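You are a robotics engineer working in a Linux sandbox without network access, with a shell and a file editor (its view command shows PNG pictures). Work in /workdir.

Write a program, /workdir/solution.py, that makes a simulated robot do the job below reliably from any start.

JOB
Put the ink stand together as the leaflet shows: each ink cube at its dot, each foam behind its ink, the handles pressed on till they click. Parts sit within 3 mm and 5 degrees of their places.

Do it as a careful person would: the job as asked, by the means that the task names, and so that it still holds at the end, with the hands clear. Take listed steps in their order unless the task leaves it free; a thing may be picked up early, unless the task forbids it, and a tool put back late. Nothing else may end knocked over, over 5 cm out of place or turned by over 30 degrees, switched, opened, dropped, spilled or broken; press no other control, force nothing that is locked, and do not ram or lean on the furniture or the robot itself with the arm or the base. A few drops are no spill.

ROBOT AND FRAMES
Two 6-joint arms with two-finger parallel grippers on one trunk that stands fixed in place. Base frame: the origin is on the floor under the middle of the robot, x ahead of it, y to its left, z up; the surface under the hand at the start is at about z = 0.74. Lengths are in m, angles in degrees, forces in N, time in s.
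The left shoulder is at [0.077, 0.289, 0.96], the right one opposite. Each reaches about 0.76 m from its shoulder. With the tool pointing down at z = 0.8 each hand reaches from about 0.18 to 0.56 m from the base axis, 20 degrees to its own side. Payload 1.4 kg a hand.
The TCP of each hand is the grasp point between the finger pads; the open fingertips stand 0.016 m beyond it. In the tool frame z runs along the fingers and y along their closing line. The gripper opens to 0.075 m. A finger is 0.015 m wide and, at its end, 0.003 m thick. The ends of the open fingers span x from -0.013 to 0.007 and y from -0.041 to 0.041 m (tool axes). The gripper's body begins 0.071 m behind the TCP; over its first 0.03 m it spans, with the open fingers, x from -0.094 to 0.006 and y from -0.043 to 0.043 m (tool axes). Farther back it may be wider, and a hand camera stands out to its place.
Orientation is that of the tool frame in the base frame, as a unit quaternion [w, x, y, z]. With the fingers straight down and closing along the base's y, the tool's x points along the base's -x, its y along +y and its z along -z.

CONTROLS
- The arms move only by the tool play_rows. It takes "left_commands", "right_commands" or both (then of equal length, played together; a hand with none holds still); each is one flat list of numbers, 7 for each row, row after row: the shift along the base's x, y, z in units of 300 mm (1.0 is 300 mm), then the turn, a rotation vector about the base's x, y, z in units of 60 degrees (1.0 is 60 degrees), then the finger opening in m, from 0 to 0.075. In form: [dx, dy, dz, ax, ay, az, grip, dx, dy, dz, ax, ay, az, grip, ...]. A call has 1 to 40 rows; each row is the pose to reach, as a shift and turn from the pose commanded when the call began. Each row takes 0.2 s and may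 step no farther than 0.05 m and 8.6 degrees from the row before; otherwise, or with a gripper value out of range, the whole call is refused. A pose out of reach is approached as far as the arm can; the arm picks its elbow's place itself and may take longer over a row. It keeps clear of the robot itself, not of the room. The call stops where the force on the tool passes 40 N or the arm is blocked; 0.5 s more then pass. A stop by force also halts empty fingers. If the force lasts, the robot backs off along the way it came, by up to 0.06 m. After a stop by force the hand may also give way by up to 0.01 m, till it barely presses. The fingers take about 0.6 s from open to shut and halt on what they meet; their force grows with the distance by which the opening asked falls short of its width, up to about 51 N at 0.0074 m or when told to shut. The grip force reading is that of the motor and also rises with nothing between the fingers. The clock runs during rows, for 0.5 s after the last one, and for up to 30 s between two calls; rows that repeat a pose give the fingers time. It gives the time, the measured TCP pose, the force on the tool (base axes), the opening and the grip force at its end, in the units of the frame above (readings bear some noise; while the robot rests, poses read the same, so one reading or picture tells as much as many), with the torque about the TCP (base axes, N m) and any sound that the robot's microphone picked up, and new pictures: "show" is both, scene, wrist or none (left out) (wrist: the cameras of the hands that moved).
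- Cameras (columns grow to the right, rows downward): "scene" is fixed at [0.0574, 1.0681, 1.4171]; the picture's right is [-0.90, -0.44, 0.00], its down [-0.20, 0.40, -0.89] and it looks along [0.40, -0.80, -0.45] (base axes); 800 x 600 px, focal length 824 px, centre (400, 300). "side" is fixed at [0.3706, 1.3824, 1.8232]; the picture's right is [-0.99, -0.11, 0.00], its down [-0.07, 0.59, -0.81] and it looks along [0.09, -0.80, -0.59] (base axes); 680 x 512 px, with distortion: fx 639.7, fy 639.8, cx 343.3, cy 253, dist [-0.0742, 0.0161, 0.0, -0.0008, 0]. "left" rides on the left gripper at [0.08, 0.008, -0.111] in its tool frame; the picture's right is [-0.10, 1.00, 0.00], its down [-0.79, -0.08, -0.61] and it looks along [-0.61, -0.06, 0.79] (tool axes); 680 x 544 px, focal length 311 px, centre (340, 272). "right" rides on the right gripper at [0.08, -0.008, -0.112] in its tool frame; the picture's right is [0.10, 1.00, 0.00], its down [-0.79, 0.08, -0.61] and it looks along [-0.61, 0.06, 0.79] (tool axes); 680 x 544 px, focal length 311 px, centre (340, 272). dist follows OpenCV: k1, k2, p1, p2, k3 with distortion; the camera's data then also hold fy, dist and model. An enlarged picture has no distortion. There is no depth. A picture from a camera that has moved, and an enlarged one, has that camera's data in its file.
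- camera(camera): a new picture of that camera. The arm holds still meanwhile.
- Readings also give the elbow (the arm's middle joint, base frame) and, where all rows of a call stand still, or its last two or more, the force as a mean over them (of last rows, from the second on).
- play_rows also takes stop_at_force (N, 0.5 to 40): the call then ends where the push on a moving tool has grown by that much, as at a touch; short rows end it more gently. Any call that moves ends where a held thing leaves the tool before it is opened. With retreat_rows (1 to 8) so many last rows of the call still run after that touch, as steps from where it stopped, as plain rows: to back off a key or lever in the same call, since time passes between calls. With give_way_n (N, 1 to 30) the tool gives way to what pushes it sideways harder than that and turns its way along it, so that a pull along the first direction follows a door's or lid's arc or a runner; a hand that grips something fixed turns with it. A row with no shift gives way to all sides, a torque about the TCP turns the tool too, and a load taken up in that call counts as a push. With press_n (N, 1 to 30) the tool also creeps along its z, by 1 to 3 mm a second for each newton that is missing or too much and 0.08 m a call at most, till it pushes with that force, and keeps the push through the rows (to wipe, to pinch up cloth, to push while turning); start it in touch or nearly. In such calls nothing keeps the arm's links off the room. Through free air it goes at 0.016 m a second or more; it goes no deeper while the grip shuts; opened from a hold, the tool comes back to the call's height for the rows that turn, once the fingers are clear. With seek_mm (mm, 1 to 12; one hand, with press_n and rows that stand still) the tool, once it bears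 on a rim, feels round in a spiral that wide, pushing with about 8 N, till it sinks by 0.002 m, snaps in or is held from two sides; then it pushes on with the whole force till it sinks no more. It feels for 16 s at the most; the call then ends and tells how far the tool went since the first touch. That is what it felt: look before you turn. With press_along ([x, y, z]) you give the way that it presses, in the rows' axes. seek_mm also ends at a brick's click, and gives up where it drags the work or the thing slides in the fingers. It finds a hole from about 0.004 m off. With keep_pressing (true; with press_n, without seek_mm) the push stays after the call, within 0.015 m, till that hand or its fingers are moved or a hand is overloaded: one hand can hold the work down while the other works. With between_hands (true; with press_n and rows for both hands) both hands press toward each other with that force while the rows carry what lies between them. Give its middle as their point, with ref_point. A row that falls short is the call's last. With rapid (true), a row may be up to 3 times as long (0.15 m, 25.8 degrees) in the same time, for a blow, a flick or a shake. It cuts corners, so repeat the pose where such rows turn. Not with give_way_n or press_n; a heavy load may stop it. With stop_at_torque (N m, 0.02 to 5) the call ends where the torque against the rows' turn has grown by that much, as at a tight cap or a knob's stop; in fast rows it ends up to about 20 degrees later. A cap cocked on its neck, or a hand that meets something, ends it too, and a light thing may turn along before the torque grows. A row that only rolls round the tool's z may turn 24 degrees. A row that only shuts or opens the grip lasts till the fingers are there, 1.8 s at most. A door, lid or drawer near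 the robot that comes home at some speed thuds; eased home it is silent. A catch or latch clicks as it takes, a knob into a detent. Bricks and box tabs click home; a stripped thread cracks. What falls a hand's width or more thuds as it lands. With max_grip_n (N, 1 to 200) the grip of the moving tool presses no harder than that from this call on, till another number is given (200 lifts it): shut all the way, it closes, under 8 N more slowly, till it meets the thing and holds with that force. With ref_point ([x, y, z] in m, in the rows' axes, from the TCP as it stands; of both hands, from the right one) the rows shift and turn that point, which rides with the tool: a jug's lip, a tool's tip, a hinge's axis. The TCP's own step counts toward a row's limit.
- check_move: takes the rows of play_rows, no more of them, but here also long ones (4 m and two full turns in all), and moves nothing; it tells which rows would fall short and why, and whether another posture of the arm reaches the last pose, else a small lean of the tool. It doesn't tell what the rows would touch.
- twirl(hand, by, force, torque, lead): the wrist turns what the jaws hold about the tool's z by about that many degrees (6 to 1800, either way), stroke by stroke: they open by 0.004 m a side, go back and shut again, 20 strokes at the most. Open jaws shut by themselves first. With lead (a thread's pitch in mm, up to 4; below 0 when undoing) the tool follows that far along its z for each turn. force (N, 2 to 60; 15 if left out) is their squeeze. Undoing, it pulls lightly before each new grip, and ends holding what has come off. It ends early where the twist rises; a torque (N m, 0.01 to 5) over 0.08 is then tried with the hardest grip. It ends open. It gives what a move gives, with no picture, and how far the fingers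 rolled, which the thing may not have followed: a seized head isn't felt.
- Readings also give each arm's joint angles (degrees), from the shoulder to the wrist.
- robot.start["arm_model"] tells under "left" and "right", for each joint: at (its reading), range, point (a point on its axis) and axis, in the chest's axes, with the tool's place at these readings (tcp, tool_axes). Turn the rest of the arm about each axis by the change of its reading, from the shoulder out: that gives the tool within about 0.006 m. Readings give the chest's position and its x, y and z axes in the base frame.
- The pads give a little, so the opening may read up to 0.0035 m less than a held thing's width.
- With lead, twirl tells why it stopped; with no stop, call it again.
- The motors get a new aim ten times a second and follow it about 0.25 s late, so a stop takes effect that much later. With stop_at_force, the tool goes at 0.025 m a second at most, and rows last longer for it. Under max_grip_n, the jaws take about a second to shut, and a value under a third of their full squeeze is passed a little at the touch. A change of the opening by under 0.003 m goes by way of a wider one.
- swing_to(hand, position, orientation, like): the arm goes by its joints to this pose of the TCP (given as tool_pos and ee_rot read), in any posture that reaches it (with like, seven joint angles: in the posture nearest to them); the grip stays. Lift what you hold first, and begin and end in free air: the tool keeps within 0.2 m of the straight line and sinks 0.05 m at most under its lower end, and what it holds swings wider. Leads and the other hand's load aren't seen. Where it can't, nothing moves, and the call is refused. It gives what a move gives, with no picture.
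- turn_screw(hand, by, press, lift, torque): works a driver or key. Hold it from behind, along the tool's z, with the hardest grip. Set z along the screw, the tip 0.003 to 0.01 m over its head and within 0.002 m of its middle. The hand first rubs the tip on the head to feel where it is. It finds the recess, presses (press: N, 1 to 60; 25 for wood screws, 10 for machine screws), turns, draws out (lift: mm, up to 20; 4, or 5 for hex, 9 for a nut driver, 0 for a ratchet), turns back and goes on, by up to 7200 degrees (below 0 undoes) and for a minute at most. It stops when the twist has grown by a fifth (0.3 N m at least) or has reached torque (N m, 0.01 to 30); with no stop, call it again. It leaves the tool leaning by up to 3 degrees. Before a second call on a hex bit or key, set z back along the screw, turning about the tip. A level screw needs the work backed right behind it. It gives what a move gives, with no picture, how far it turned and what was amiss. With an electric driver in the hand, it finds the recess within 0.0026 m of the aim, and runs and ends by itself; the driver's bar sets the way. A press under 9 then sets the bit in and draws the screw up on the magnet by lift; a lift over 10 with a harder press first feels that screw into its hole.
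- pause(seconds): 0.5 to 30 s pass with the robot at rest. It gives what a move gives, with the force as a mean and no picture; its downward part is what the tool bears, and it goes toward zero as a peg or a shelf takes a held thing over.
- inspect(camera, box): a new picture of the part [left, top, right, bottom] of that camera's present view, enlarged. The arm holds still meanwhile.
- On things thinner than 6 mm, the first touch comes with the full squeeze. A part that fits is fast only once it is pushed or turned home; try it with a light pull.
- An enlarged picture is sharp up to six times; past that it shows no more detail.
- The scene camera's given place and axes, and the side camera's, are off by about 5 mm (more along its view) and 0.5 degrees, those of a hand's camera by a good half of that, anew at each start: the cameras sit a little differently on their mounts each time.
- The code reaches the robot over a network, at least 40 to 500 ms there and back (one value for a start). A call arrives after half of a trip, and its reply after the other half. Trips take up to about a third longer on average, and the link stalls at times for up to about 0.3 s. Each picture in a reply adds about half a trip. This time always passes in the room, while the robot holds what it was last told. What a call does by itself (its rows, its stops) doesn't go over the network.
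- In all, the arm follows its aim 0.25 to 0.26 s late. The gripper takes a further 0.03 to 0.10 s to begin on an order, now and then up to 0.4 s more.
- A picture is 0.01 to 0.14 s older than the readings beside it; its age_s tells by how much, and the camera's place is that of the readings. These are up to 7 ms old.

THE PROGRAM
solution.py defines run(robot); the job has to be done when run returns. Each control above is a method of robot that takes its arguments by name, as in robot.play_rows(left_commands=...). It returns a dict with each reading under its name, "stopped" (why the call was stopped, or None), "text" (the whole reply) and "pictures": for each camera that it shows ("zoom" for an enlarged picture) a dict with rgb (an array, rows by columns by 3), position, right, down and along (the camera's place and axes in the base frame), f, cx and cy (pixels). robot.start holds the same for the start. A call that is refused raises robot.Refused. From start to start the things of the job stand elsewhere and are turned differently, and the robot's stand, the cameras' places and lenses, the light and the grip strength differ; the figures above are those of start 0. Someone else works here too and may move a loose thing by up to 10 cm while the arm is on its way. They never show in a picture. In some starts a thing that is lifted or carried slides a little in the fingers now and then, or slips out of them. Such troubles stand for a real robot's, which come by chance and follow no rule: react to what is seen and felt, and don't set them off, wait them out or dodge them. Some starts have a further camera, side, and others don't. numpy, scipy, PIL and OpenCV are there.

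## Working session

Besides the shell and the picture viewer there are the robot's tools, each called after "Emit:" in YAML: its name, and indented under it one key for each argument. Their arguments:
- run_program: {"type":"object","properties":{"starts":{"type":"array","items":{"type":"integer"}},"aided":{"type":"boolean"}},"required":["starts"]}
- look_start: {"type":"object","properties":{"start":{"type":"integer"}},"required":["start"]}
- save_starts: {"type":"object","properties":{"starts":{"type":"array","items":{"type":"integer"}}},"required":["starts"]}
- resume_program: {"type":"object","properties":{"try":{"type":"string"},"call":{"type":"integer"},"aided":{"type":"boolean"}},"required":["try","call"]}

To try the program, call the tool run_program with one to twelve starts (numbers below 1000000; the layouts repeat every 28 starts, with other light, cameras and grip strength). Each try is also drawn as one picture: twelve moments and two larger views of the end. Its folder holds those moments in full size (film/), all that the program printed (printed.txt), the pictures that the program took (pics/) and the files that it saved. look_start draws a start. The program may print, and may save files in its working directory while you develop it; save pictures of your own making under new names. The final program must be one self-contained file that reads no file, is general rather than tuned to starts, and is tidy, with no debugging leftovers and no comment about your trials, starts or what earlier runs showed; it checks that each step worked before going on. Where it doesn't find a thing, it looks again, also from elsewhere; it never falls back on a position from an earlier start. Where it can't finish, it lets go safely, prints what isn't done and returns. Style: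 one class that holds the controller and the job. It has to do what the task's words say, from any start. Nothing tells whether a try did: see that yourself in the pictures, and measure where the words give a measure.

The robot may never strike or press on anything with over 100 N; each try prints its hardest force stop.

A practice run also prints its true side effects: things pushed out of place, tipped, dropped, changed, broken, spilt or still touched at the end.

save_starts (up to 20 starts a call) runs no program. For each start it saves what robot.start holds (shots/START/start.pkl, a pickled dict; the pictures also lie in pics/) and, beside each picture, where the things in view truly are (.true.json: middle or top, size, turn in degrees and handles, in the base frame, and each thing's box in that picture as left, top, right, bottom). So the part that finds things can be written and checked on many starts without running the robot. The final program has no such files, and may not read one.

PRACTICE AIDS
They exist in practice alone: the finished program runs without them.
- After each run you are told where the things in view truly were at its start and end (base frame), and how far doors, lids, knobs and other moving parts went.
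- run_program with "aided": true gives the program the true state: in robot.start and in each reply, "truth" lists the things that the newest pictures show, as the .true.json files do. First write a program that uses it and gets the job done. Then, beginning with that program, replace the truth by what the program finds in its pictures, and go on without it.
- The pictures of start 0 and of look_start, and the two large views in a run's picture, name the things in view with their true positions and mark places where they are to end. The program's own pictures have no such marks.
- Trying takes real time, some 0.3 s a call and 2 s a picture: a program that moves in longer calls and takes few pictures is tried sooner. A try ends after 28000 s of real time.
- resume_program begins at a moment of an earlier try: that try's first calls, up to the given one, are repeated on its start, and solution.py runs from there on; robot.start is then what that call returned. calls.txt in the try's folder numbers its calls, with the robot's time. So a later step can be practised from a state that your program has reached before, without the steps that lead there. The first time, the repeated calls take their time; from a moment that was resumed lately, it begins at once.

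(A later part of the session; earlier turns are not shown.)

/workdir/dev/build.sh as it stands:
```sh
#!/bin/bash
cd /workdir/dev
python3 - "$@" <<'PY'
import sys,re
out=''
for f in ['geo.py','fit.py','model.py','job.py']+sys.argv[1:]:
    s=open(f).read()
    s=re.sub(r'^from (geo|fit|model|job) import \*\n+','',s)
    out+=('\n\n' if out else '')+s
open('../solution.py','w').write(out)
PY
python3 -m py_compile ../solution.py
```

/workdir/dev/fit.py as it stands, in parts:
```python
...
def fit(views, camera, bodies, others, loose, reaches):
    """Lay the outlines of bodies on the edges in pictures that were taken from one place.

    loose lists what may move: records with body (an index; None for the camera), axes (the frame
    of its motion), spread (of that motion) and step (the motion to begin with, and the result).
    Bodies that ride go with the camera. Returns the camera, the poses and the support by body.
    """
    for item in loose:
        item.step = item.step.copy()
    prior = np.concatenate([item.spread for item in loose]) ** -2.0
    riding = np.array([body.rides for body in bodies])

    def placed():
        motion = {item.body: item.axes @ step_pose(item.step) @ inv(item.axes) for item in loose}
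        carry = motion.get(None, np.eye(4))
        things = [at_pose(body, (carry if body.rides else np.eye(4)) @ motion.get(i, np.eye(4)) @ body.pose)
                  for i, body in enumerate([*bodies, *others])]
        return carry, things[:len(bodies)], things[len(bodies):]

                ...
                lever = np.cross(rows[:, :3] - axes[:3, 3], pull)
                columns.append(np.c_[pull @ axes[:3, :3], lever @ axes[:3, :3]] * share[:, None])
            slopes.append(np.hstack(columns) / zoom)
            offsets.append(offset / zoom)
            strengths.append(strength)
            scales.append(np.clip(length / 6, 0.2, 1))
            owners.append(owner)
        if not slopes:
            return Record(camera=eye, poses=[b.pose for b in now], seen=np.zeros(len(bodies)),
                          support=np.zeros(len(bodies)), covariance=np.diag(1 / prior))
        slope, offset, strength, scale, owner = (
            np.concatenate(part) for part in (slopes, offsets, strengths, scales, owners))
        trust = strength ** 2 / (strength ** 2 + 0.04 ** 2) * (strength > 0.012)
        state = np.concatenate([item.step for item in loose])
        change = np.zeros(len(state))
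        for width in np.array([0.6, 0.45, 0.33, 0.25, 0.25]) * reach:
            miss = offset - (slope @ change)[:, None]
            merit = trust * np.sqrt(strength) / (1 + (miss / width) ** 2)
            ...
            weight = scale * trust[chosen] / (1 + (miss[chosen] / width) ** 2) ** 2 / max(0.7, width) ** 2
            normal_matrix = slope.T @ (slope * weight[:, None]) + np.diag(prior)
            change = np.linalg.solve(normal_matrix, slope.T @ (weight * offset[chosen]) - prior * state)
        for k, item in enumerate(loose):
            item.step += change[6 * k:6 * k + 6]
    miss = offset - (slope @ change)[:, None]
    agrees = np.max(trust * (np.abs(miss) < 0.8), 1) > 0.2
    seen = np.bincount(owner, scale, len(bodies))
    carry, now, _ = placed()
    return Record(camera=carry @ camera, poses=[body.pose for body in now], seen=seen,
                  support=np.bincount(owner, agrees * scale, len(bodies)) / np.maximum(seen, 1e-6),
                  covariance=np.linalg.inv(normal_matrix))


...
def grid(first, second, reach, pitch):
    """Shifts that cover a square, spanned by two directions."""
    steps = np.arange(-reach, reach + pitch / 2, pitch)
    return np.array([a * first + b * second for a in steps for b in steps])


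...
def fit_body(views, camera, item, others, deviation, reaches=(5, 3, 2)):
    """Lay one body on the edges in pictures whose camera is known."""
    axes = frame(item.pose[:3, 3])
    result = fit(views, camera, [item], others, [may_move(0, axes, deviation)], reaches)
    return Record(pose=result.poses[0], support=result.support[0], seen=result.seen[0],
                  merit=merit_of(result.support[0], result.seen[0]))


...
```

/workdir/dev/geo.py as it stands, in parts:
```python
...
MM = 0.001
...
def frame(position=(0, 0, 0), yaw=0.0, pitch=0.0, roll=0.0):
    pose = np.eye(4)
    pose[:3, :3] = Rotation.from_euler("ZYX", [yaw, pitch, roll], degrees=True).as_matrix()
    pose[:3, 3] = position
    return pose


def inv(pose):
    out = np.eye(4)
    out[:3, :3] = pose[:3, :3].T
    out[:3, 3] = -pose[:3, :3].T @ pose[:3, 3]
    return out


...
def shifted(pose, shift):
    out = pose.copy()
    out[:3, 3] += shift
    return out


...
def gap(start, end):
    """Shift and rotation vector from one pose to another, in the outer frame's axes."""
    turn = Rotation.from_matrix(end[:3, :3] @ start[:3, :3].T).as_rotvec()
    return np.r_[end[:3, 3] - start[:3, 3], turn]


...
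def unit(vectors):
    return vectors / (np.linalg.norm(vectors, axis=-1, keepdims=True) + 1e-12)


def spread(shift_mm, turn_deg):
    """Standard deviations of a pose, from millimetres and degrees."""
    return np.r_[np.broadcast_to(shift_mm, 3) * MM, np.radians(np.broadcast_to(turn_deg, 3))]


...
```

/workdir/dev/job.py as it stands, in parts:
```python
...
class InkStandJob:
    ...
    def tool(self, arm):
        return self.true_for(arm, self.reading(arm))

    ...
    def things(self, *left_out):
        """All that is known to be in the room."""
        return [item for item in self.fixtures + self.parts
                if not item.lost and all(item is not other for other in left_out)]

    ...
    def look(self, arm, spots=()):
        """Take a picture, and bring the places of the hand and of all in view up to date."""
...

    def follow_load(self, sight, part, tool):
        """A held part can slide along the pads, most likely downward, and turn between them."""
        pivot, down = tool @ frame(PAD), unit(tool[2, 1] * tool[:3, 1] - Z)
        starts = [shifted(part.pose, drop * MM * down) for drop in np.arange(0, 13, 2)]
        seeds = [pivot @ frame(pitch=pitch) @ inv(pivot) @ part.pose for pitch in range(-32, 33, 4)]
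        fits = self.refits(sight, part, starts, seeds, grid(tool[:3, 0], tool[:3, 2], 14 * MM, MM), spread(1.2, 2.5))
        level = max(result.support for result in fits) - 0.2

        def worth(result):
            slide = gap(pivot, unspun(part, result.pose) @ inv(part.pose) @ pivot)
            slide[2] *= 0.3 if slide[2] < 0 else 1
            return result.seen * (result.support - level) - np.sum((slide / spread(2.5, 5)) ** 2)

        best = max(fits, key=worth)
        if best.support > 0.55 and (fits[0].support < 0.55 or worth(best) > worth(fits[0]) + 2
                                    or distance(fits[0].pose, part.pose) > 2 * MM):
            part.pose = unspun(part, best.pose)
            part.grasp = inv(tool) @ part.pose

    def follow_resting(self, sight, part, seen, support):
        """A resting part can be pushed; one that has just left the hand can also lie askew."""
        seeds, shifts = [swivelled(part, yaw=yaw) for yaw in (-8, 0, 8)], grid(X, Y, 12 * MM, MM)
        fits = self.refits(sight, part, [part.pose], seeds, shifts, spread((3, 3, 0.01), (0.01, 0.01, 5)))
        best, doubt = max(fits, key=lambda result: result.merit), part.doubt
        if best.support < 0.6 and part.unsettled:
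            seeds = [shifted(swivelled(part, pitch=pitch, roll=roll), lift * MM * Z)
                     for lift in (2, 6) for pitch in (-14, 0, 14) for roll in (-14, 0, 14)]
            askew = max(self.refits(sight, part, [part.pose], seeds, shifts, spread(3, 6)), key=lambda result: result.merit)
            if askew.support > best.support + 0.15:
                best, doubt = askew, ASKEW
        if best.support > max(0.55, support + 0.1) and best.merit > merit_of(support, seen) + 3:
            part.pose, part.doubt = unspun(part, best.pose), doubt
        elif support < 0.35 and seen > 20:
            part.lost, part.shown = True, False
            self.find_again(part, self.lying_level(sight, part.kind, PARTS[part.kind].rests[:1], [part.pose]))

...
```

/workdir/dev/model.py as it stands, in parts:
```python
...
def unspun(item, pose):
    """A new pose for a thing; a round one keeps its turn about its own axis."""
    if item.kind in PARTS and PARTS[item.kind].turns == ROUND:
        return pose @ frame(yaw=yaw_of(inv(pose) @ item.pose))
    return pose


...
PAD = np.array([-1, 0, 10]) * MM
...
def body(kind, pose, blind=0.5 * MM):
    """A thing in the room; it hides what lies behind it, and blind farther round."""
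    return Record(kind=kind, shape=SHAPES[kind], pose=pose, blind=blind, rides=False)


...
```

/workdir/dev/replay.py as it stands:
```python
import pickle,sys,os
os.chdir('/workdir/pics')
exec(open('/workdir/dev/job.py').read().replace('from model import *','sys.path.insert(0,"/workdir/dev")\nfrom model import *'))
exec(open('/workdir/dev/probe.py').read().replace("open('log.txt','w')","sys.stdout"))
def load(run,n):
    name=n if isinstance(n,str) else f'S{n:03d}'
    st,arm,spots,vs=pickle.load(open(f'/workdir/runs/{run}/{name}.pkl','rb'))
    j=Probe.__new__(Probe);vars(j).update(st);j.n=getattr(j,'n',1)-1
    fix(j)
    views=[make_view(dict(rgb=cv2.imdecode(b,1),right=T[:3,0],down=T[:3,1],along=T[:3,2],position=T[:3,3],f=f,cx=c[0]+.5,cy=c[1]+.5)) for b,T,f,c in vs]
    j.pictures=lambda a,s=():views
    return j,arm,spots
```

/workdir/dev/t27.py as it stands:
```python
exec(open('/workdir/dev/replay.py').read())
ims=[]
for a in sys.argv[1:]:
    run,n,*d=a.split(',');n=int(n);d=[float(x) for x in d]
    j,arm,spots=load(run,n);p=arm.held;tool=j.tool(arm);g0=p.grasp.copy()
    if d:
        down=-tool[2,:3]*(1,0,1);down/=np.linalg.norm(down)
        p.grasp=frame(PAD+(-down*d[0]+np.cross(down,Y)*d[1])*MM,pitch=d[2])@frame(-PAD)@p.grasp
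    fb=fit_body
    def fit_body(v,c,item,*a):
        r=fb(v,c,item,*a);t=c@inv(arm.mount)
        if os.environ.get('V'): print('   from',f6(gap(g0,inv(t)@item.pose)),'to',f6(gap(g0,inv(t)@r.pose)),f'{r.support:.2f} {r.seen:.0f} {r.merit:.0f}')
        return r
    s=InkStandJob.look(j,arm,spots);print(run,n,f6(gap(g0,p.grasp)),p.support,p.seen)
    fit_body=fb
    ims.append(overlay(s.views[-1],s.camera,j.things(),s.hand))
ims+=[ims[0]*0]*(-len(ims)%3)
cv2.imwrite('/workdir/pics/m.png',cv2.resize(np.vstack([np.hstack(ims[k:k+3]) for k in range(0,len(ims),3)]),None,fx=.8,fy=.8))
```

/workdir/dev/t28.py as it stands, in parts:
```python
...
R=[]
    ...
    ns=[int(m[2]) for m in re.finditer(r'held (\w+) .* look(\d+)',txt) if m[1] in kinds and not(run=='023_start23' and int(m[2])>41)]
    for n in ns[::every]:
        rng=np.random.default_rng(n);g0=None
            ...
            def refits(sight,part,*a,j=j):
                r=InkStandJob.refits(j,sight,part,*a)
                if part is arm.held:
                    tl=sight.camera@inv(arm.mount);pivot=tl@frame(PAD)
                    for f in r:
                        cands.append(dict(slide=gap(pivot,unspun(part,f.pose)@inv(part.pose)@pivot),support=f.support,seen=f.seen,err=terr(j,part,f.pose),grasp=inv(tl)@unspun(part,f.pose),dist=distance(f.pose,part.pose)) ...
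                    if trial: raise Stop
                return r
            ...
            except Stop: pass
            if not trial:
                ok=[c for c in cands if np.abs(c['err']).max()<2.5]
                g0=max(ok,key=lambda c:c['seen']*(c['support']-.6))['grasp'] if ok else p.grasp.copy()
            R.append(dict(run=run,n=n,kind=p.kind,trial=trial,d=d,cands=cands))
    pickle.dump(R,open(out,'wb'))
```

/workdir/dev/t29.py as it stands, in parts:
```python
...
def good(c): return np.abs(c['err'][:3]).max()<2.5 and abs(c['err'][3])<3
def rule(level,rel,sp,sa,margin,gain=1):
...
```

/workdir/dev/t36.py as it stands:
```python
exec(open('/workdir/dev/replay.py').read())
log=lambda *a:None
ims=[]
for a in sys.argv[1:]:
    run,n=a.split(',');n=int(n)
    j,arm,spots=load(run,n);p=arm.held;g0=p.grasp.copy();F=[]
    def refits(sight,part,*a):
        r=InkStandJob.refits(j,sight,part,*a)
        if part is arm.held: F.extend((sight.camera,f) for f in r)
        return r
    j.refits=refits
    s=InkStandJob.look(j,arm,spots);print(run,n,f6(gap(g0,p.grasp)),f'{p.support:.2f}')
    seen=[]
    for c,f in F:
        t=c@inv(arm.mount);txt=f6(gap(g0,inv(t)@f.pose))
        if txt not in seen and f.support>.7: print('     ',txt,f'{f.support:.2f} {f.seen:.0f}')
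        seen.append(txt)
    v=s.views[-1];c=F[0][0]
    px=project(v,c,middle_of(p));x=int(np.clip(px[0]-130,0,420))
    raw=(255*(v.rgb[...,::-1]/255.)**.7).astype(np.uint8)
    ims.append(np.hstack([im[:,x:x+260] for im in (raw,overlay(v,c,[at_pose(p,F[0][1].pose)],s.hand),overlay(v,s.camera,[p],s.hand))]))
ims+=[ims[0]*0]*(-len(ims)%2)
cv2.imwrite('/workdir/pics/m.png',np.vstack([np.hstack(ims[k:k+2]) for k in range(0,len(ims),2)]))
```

View /workdir/pics/m.png

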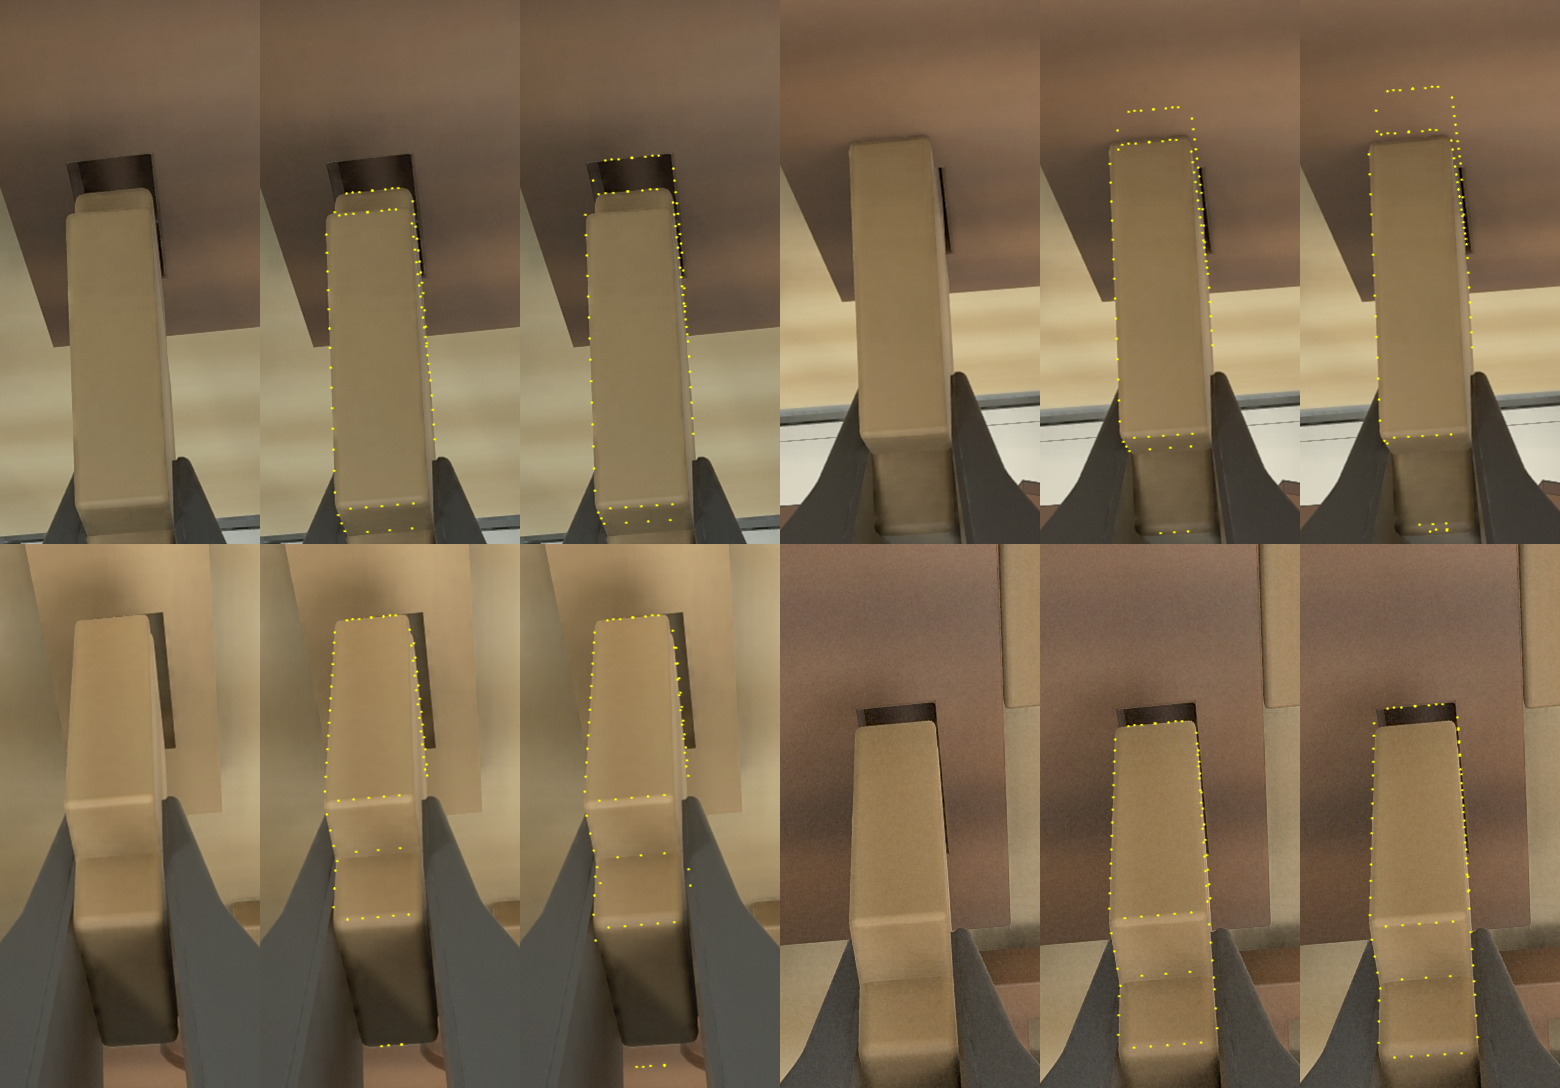

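```bash
cd /workdir/dev; python3 - <<'EOF'
s=open('fit.py').read()
s=s.replace("""            return Record(camera=eye, poses=[b.pose for b in now], seen=np.zeros(len(bodies)),
""","""            return Record(camera=eye, poses=[b.pose for b in now], seen=np.zeros(len(bodies)), firmness=0,
""")
s=s.replace("""    carry, now, _ = placed()
    return Record(camera=carry @ camera, poses=[body.pose for body in now], seen=seen,
""","""    carry, now, _ = placed()
    shown, due = (slope[:, :3].T * weight @ slope[:, :3] + np.eye(3) for weight in (agrees * scale, scale))
    return Record(camera=carry @ camera, poses=[body.pose for body in now], seen=seen,
                  firmness=np.linalg.eigvals(np.linalg.solve(due, shown)).real.min(),
""")
s=s.replace("""    return Record(pose=result.poses[0], support=result.support[0], seen=result.seen[0],
""","""    return Record(pose=result.poses[0], support=result.support[0], seen=result.seen[0], firmness=result.firmness,
""")
open('fit.py','w').write(s)
s=open('t28.py').read()
s=s.replace("""                    for f in r:
                        cands.append(dict(""","""                    null=fit_body(sight.views,sight.camera,part,sight.hand+j.things(part),spread(.3,.5),(2,))
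                    for f in r+[null]:
                        cands.append(dict(firm=f.firmness,""")
s=s.replace("""            if not trial:
                ok=""","""            if not cands: break
            null=cands.pop()
            if not trial:
                if np.abs(null['err']).max()>2.5: R.append(dict(run=run,n=n,kind=p.kind,trial=-1,d=d,cands=cands,null=null));break
                g0=null['grasp']
            if 0:
                ok=""").replace("trial=trial,d=d,cands=cands)","trial=trial,d=d,cands=cands,null=null)")
s=s.replace("for n in ns[::every]:","ups=[int(m[1]) for m in re.finditer(r'held upright .* look(\\d+)',txt)]\n    for n in [n for k,n in enumerate(ns) if k%every==0 or n in ups]:")
open('t28.py','w').write(s)
EOF
export OMP_NUM_THREADS=1 OPENBLAS_NUM_THREADS=1; K=upright,handle,dauber,cube,foam,bar
python3 t28.py 3 $K /workdir/reg/a.pkl 024_start{28,29,30,31,32} 020_start{12,16,17,18} > /workdir/reg/a.log 2>&1 &
python3 t28.py 3 $K /workdir/reg/b.pkl 024_start{33,34,35,36,37} 020_start{19,20,4} 023_start23 > /workdir/reg/b.log 2>&1 &
wait; cat /workdir/reg/[ab].log
```

```text
(no output)
```

```bash
cd /workdir/dev; cat > t37.py <<'EOF'
exec(open('t29.py').read().split("if __name__")[0])
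D=collections.defaultdict(list)
for r in R: D[r['kind'],min(r['trial'],1)].append((r['null']['firm'],r['null']['support'],max([c['firm'] for c in r['cands'] if good(c)]+[0])))
for k,v in sorted(D.items()):
    v=np.array(v);print(k,len(v),'null firm',np.percentile(v[:,0],[0,2,10,50,90,98,100]).round(2),'sup',np.percentile(v[:,1],[0,10,50,90,100]).round(2),'goodfirm',np.percentile(v[:,2],[2,10,50]).round(2))
EOF
python3 t37.py /workdir/reg/[ab].pkl
```

```text
('bar', 0) 19 null firm [0.26 0.26 0.35 0.58 0.7  0.73 0.73] sup [0.51 0.69 0.75 0.8  0.82] goodfirm [0.32 0.43 0.64]
('bar', 1) 38 null firm [0.   0.   0.   0.04 0.09 0.13 0.19] sup [0.03 0.04 0.12 0.27 0.33] goodfirm [0.31 0.45 0.64]
('cube', -1) 2 null firm [0.07 0.07 0.07 0.09 0.11 0.11 0.11] sup [0.21 0.21 0.23 0.24 0.25] goodfirm [0.76 0.77 0.79]
('cube', 0) 76 null firm [0.06 0.21 0.48 0.71 0.82 0.89 0.91] sup [0.23 0.74 0.84 0.92 0.96] goodfirm [0.56 0.6  0.79]
('cube', 1) 152 null firm [0.04 0.04 0.08 0.14 0.25 0.35 0.39] sup [0.12 0.19 0.27 0.38 0.49] goodfirm [0.53 0.62 0.8 ]
('dauber', 0) 22 null firm [0.55 0.55 0.56 0.67 0.74 0.79 0.79] sup [0.72 0.75 0.82 0.88 0.89] goodfirm [0.56 0.65 0.69]
('dauber', 1) 44 null firm [0.05 0.06 0.08 0.14 0.23 0.28 0.36] sup [0.16 0.21 0.28 0.37 0.5 ] goodfirm [0.39 0.58 0.71]
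('foam', -1) 1 null firm [0.36 0.36 0.36 0.36 0.36 0.36 0.36] sup [0.78 0.78 0.78 0.78 0.78] goodfirm [0. 0. 0.]
('foam', 0) 89 null firm [0.   0.05 0.23 0.6  0.74 0.88 0.98] sup [0.24 0.49 0.85 0.93 0.99] goodfirm [0.19 0.45 0.65]
('foam', 1) 178 null firm [0.   0.   0.01 0.04 0.13 0.25 0.38] sup [0.01 0.07 0.14 0.27 0.42] goodfirm [0.16 0.45 0.66]
('handle', 0) 77 null firm [0.25 0.31 0.61 0.7  0.84 0.91 0.93] sup [0.57 0.82 0.87 0.91 0.94] goodfirm [0.64 0.66 0.82]
('handle', 1) 154 null firm [0.   0.01 0.03 0.08 0.2  0.26 0.29] sup [0.07 0.13 0.22 0.36 0.46] goodfirm [0.62 0.67 0.83]
('upright', -1) 21 null firm [0.08 0.09 0.1  0.43 0.71 0.84 0.93] sup [0.55 0.57 0.79 0.93 0.94] goodfirm [0.   0.   0.62]
('upright', 0) 154 null firm [0.05 0.17 0.37 0.63 0.81 0.86 0.9 ] sup [0.43 0.75 0.86 0.93 0.98] goodfirm [0.46 0.54 0.71]
('upright', 1) 308 null firm [0.   0.   0.03 0.08 0.21 0.33 0.43] sup [0.33 0.46 0.56 0.68 0.81] goodfirm [0.37 0.6  0.73]
```

```bash
cd /workdir/dev; cat > t38.py <<'EOF'
exec(open('t29.py').read().split("if __name__")[0])
R=[r for r in R if r['trial']>=0 or r['kind']!='upright']
def rule2(th,ks,kf,sp,sa,up=1):
    def f(r):
        cs=r['cands']
        if r['null']['firm']>th: return r['null']
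        def worth(c):
            s=c['slide'].copy();s[2]*=.3 if s[2]<0 else up
            return ks*c['support']+kf*c['firm']-np.sum((s/spread(sp,sa))**2)
        b=max(cs,key=worth)
        return b if b['support']>.55 and b['firm']>r['null']['firm'] else r['null']
    return f
def ev(name,f,show=False):
    D=collections.defaultdict(lambda:[0,0])
    for r in R:
        k=r['kind'][:3],r['trial']>0;D[k][1]+=1;c=f(r);D[k][0]+=not good(c)
        if show and not good(c) and (r['kind']=='upright' or r['trial']<1):
            sh=lambda c:f"sl {(c['slide'][:3]*1e3).round(1)} {np.degrees(c['slide'][4]).round(1)} s{c['support']:.2f} f{c['firm']:.2f} err {c['err'].round(1)}"
            ok=[c for c in r['cands'] if good(c)]
            print(r['run'][-7:],r['n'],r['kind'][:3],r['trial'],f"null {r['null']['firm']:.2f}",sh(c),'| good',sh(max(ok,key=lambda c:c['firm']))[:-22] if ok else '')
    print(f'{name:28s}',' '.join(f'{k[0]}{"*" if k[1] else ""}:{v[0]}/{v[1]}' for k,v in sorted(D.items()) if v[0]),'| un',sum(v[0] for k,v in D.items() if not k[1]),'pert',sum(v[0] for k,v in D.items() if k[1]))
if __name__=='__main__':
  ev('oracle',lambda r:max(r['cands'],key=good))
  ev('old',lambda r:rule(.2,1,2.5,5,2)(r['cands']))
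  for a in [(.4,100,0,2.5,5),(.4,50,20,2.5,5),(.4,30,30,2.5,5),(.4,0,40,2.5,5),(.4,20,20,2.5,5),(.4,20,10,2.5,5),(.4,10,10,2.5,5),(.4,20,20,2.5,5,2),(.4,20,20,2,4,2),(.33,20,20,2.5,5,2),(.5,20,20,2.5,5,2),(.4,40,10,2.5,5,2)]: ev(str(a),rule2(*a))
  ev('x',rule2(.4,20,20,2.5,5,2),True)
EOF
python3 t38.py /workdir/reg/[ab].pkl
```

```text
oracle                       cub*:1/152 dau*:1/44 foa:1/90 | un 1 pert 2
old                          cub*:2/152 dau*:1/44 foa:5/90 foa*:17/178 upr:6/154 upr*:17/308 | un 11 pert 37
(0.4, 100, 0, 2.5, 5)        cub*:2/152 dau*:2/44 foa:5/90 foa*:21/178 upr:2/154 upr*:18/308 | un 7 pert 43
(0.4, 50, 20, 2.5, 5)        cub*:2/152 dau*:2/44 foa:5/90 foa*:18/178 upr:2/154 upr*:15/308 | un 7 pert 37
(0.4, 30, 30, 2.5, 5)        bar*:1/38 cub*:2/152 dau*:2/44 foa:5/90 foa*:17/178 upr:1/154 upr*:20/308 | un 6 pert 42
(0.4, 0, 40, 2.5, 5)         bar*:1/38 cub*:3/152 dau*:2/44 foa:5/90 foa*:15/178 upr:2/154 upr*:31/308 | un 7 pert 52
(0.4, 20, 20, 2.5, 5)        bar*:1/38 cub*:2/152 dau*:2/44 foa:5/90 foa*:16/178 upr:1/154 upr*:19/308 | un 6 pert 40
(0.4, 20, 10, 2.5, 5)        cub*:2/152 dau*:2/44 foa:5/90 foa*:15/178 upr:1/154 upr*:16/308 | un 6 pert 35
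(0.4, 10, 10, 2.5, 5)        bar*:1/38 cub*:2/152 dau*:2/44 foa:5/90 foa*:14/178 upr:1/154 upr*:24/308 | un 6 pert 43
(0.4, 20, 20, 2.5, 5, 2)     bar*:1/38 cub*:2/152 dau*:2/44 foa:5/90 foa*:16/178 upr:1/154 upr*:19/308 | un 6 pert 40
(0.4, 20, 20, 2, 4, 2)       bar*:1/38 cub*:2/152 dau*:2/44 foa:5/90 foa*:15/178 upr:1/154 upr*:22/308 | un 6 pert 42
(0.33, 20, 20, 2.5, 5, 2)    bar*:1/38 cub*:6/152 dau*:2/44 foa:5/90 foa*:17/178 upr:1/154 upr*:22/308 | un 6 pert 48
(0.5, 20, 20, 2.5, 5, 2)     bar*:1/38 cub*:2/152 dau*:2/44 foa:5/90 foa*:16/178 upr:3/154 upr*:17/308 | un 8 pert 38
(0.4, 40, 10, 2.5, 5, 2)     cub*:2/152 dau*:2/44 foa:5/90 foa*:17/178 upr:1/154 upr*:15/308 | un 6 pert 36
start28 30 upr 2 null 0.07 sl [-1.3 -0.  -5.3] -1.6 s0.78 f0.68 err [-2.5 -0.2  1.4  4.3] | good sl [ 0.8 -0.1 -6.5] -7.0 s0.84 f0.68 err
start28 36 upr 1 null 0.10 sl [ 0.4 -0.2 -6.3] 2.0 s0.77 f0.68 err [ 1.3 -0.6 -4.1  0.2] | good sl [ 0.1 -0.  -3.4] 0.8 s0.81 f0.57 err
start28 36 upr 2 null 0.08 sl [ 0.  -0.2 -7.2] -1.3 s0.78 f0.66 err [ 2.2 -0.6 -3.1  0.1] | good sl [-1.  -0.  -5.1] -0.4 s0.82 f0.58 err
start28 57 foa 0 null 0.17 sl [ 3.4  3.8 -2. ] -0.8 s0.91 f0.60 err [ 3.6  3.8 -2.1 -0.4] | good sl [ 0.1  0.2 -2.3] -0.2 s0.37 f0.20 err
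start29 50 foa 0 null 0.17 sl [ 5.3  0.2 -2.1] -1.0 s0.92 f0.61 err [ 5.7 -0.9 -1.7 -0.9] | good sl [ 0.4  0.  -0.2] 0.1 s0.62 f0.17 err
start30 30 upr 2 null 0.00 sl [ 0.2  0.1 -8.4] 0.4 s0.74 f0.46 err [-0.9 -0.6 -1.9  7.2] | good sl [ 1.3  0.  -6.7] -7.1 s0.67 f0.47 err
start31 32 upr 2 null 0.04 sl [ 3.4 -0.4 -7.6] 9.9 s0.83 f0.72 err [ 2.8 -0.  -3.2  3. ] | good sl [ 1.5 -0.1 -5. ] 2.6 s0.67 f0.20 err
start31 53 foa 0 null 0.20 sl [ 4.8  0.2 -1.5] -0.7 s0.85 f0.42 err [ 4.  -0.3 -1.9 -0.8] | good sl [ 0.5  0.  -0.1] 0.0 s0.62 f0.19 err
start32 30 upr 2 null 0.33 sl [-0.3  0.3 -6.3] -0.8 s0.73 f0.56 err [-2.  -0.4  1.4  6. ] | good sl [ 1.  -0.  -6.6] -7.1 s0.77 f0.34 err
start12 30 upr 2 null 0.37 sl [-1.9 -0.  -4.7] -3.4 s0.82 f0.60 err [-4.4 -0.1  3.3  2.7] | good sl [ 3.5 -0.4 -8.7] -5.3 s0.83 f0.70 err
start16 26 upr 1 null 0.04 sl [ 0.9  0.2 -5.1] 0.9 s0.73 f0.37 err [-2.1 -0.1  0.8  3.8] | good sl [ 3.7  0.2 -5.2] -5.7 s0.67 f0.35 err
start16 34 upr 2 null 0.17 sl [  0.8   0.3 -10.1] 0.8 s0.84 f0.69 err [ 2.   0.4 -3.4 -0.7] | good sl [-0.3  0.1 -7.6] 0.8 s0.86 f0.60 err
start17 26 upr 1 null 0.11 sl [-3.2 -0.1 -7.6] 3.4 s0.74 f0.72 err [-6.8 -0.4 -1.1  7. ] | good sl [ 2.3 -0.2 -5.3] -4.0 s0.76 f0.63 err
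start17 29 upr 0 null 0.28 sl [-2.6  0.7  3.1] 1.4 s0.92 f0.83 err [-3.5 -0.3  2.8 -2.2] | good sl [1.5 0.4 0.1] 1.0 s0.69 f0.42 err
start17 29 upr 1 null 0.09 sl [-2.   0.6  0.3] 2.2 s0.90 f0.83 err [-3.1 -0.4  2.4 -1.9] | good sl [ 2.   0.2 -2.9] 6.2 s0.84 f0.73 err
start17 36 upr 1 null 0.06 sl [ 0.9 -0.4 -6.1] 0.9 s0.83 f0.68 err [ 1.9 -0.4 -3.9 -0.6] | good sl [-0.6  0.2 -2.9] -0.9 s0.85 f0.53 err
start18 33 upr 2 null 0.12 sl [ 1.6  0.3 -8.7] 1.7 s0.78 f0.71 err [ 0.2 -0.1 -4.9  4.2] | good sl [ 0.9 -0.1 -3.8] -4.6 s0.79 f0.42 err
start36 35 upr 1 null 0.09 sl [-1.9 -0.  -2.7] -4.2 s0.90 f0.65 err [-1.  -0.8  2.5  0.9] | good sl [-1.   0.1 -6.1] -0.4 s0.72 f0.33 err
start36 56 foa 0 null 0.23 sl [ 4.7  0.2 -2.2] -1.2 s0.88 f0.58 err [ 5.7  0.1 -2.3 -0.9] | good sl [ 0.3  0.  -0.1] -0.1 s0.62 f0.22 err
start37 36 upr 1 null 0.43 sl [-0.1  0.   0.1] -0.0 s0.63 f0.43 err [-0.2 -0.7  4.4  0.9] | good sl [-0.1  0.  -3.2] 0.7 s0.82 f0.59 err
start19 38 upr 2 null 0.41 sl [-0.3 -0.  -0.1] -0.1 s0.73 f0.41 err [-1.3 -0.2  1.8  4.4] | good sl [-0.7 -0.  -2.3] -2.7 s0.93 f0.90 err
start19 40 upr 1 null 0.01 sl [-0.6 -0.  -9. ] 5.3 s0.98 f0.97 err [-1.5 -0.1  0.3  3.1] | good sl [ -0.2   0.  -10.2] 3.4 s0.80 f0.49 err
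start19 41 upr 2 null 0.27 sl [ 0.5 -0.  -9.8] -0.2 s0.84 f0.33 err [-1.9  0.   0.1  3.1] | good sl [ 1.9  0.1 -9.4] -4.2 s0.79 f0.26 err
_start4 34 upr 1 null 0.13 sl [ 0.1 -0.1 -7.6] 1.6 s0.78 f0.65 err [-2.8  0.4 -5.6  8.1] | good sl [ 1.2 -0.  -1.8] -7.8 s0.90 f0.46 err
_start4 47 foa -1 null 0.36 sl [-0.3  0.1  0.3] -0.8 s0.80 f0.57 err [-3.1 -2.2 -0.3  0.7] | good 
x                            bar*:1/38 cub*:2/152 dau*:2/44 foa:5/90 foa*:16/178 upr:1/154 upr*:19/308 | un 6 pert 40
```

```bash
cd /workdir/dev; python3 - <<'EOF'
s=open('job.py').read()
old=s[s.index("    def follow_load"):s.index("    def follow_resting")]
new='''    def follow_load(self, sight, part, tool):
        """A held part can slide along the pads, most likely downward, and turn between them."""
        unmoved = fit_body(sight.views, sight.camera, part, sight.hand + self.things(part), spread(0.3, 0.5), (2,))
        if unmoved.firmness > 0.4:
            return
        pivot, down = tool @ frame(PAD), unit(tool[2, 1] * tool[:3, 1] - Z)
        starts = [shifted(part.pose, drop * MM * down) for drop in np.arange(0, 13, 2)]
        seeds = [pivot @ frame(pitch=pitch) @ inv(pivot) @ part.pose for pitch in range(-32, 33, 4)]
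        shifts = grid(tool[:3, 0], tool[:3, 2], 14 * MM, MM)

        def worth(result):
            slide = gap(pivot, unspun(part, result.pose) @ inv(part.pose) @ pivot)
            slide[2] *= 0.3 if slide[2] < 0 else 1
            return 40 * result.support + 10 * result.firmness - np.sum((slide / spread(2.5, 5)) ** 2)

        best = max(self.refits(sight, part, starts, seeds, shifts, spread(1.2, 2.5)), key=worth)
        if best.support > 0.55 and best.firmness > unmoved.firmness:
            part.pose = unspun(part, best.pose)
            part.grasp = inv(tool) @ part.pose

'''
s=s.replace(old,new)
open('job.py','w').write(s)
s=open('fit.py').read()
s=s.replace("""    Bodies that ride go with the camera. Returns the camera, the poses and the support by body.
""","""    Bodies that ride go with the camera. Returns the camera and, by body, the pose, how much outline
    is in view (seen) and what share of it lies on an edge (support). firmness is the support
    across the direction in which a shift of the first loose item is least well refuted.
""")
open('fit.py','w').write(s)
EOF
python3 t36.py 024_start35,30 024_start31,32 024_start31,36 024_start33,40 2>&1 | tail -n 3; python3 t27.py 024_start35,30 024_start31,32 024_start31,36 024_start33,40 023_start23,39 023_start23,40 023_start23,41; grep -E "held upright|truth upright" ../runs/023_start23/log.txt | sed -n 17,30p | cut -c1-120; ./build.sh probe.py
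```

```text
    v=s.views[-1];c=F[0][0]
                    ~^^^
IndexError: list index out of range
024_start35 30 [0.1 -0.0 -0.2 | 0.0 0.1 0.0] 0.8249820670494157 137.92428562883356
024_start31 32 [-0.1 -0.0 0.0 | -0.0 -0.0 0.0] 0.7853616715450081 102.85611160165793
024_start31 36 [-1.2 0.2 0.1 | -0.2 -0.4 -0.4] 0.7522150422215924 121.5142788010602
024_start33 40 [0.1 0.0 -0.1 | -0.0 0.0 0.0] 0.8501357126566808 134.87692453591657
023_start23 39 [0.4 -0.1 8.9 | -0.2 -0.2 -0.5] 1.0 97.35540415318508
023_start23 40 [0.8 -0.1 8.4 | -0.2 -0.1 -0.4] 0.9330328130019142 96.88915339141187
023_start23 41 [-0.4 0.0 3.3 | 0.4 -4.7 -0.3] 0.8700051318176111 147.48507346897117
     truth upright est-true [-1.4 -0.2  1.8] tilt 0 0.3
     truth upright est-true [-0.8 -0.1  0.5] tilt 0 0.0
     truth upright est-true [0.2 0.1 0.5] tilt 0 0.0
     truth upright est-true [0.1 0.  0.5] tilt 0 0.0
     held upright [2.6 0.1 -0.7 | 0.3 1.9 0.7] (498.6 261.9 773.5 | -1.2 2.7 -0.1) look38
     truth upright est-true [-1.3  0.3  8. ] tilt 1 2.7
     held upright [1.0 0.0 -0.5 | 0.1 0.8 0.2] (539.3 84.7 787.5 | -0.5 0.8 -0.2) look39
     truth upright est-true [-2.2  0.3  8.1] tilt 1 0.8
     held upright [0.2 0.0 -0.4 | -0.0 0.2 0.1] (539.9 84.1 779.1 | -0.6 0.5 0.0) look40
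     truth upright est-true [-1.8 -0.4  8.6] tilt 2 0.5
     held upright [0.4 0.2 -0.4 | -0.2 0.2 0.1] (541.5 83.6 778.9 | -0.7 -0.6 0.4) look41
     truth upright est-true [-2.9 -0.1  8.4] tilt 3 0.7
     held upright [0.1 0.0 -0.8 | -0.0 0.3 0.1] (541.7 83.6 779.8 | -0.7 -0.2 0.4) look42
     truth upright est-true [-3.5 -0.2  9.3] tilt 3 0.5
```

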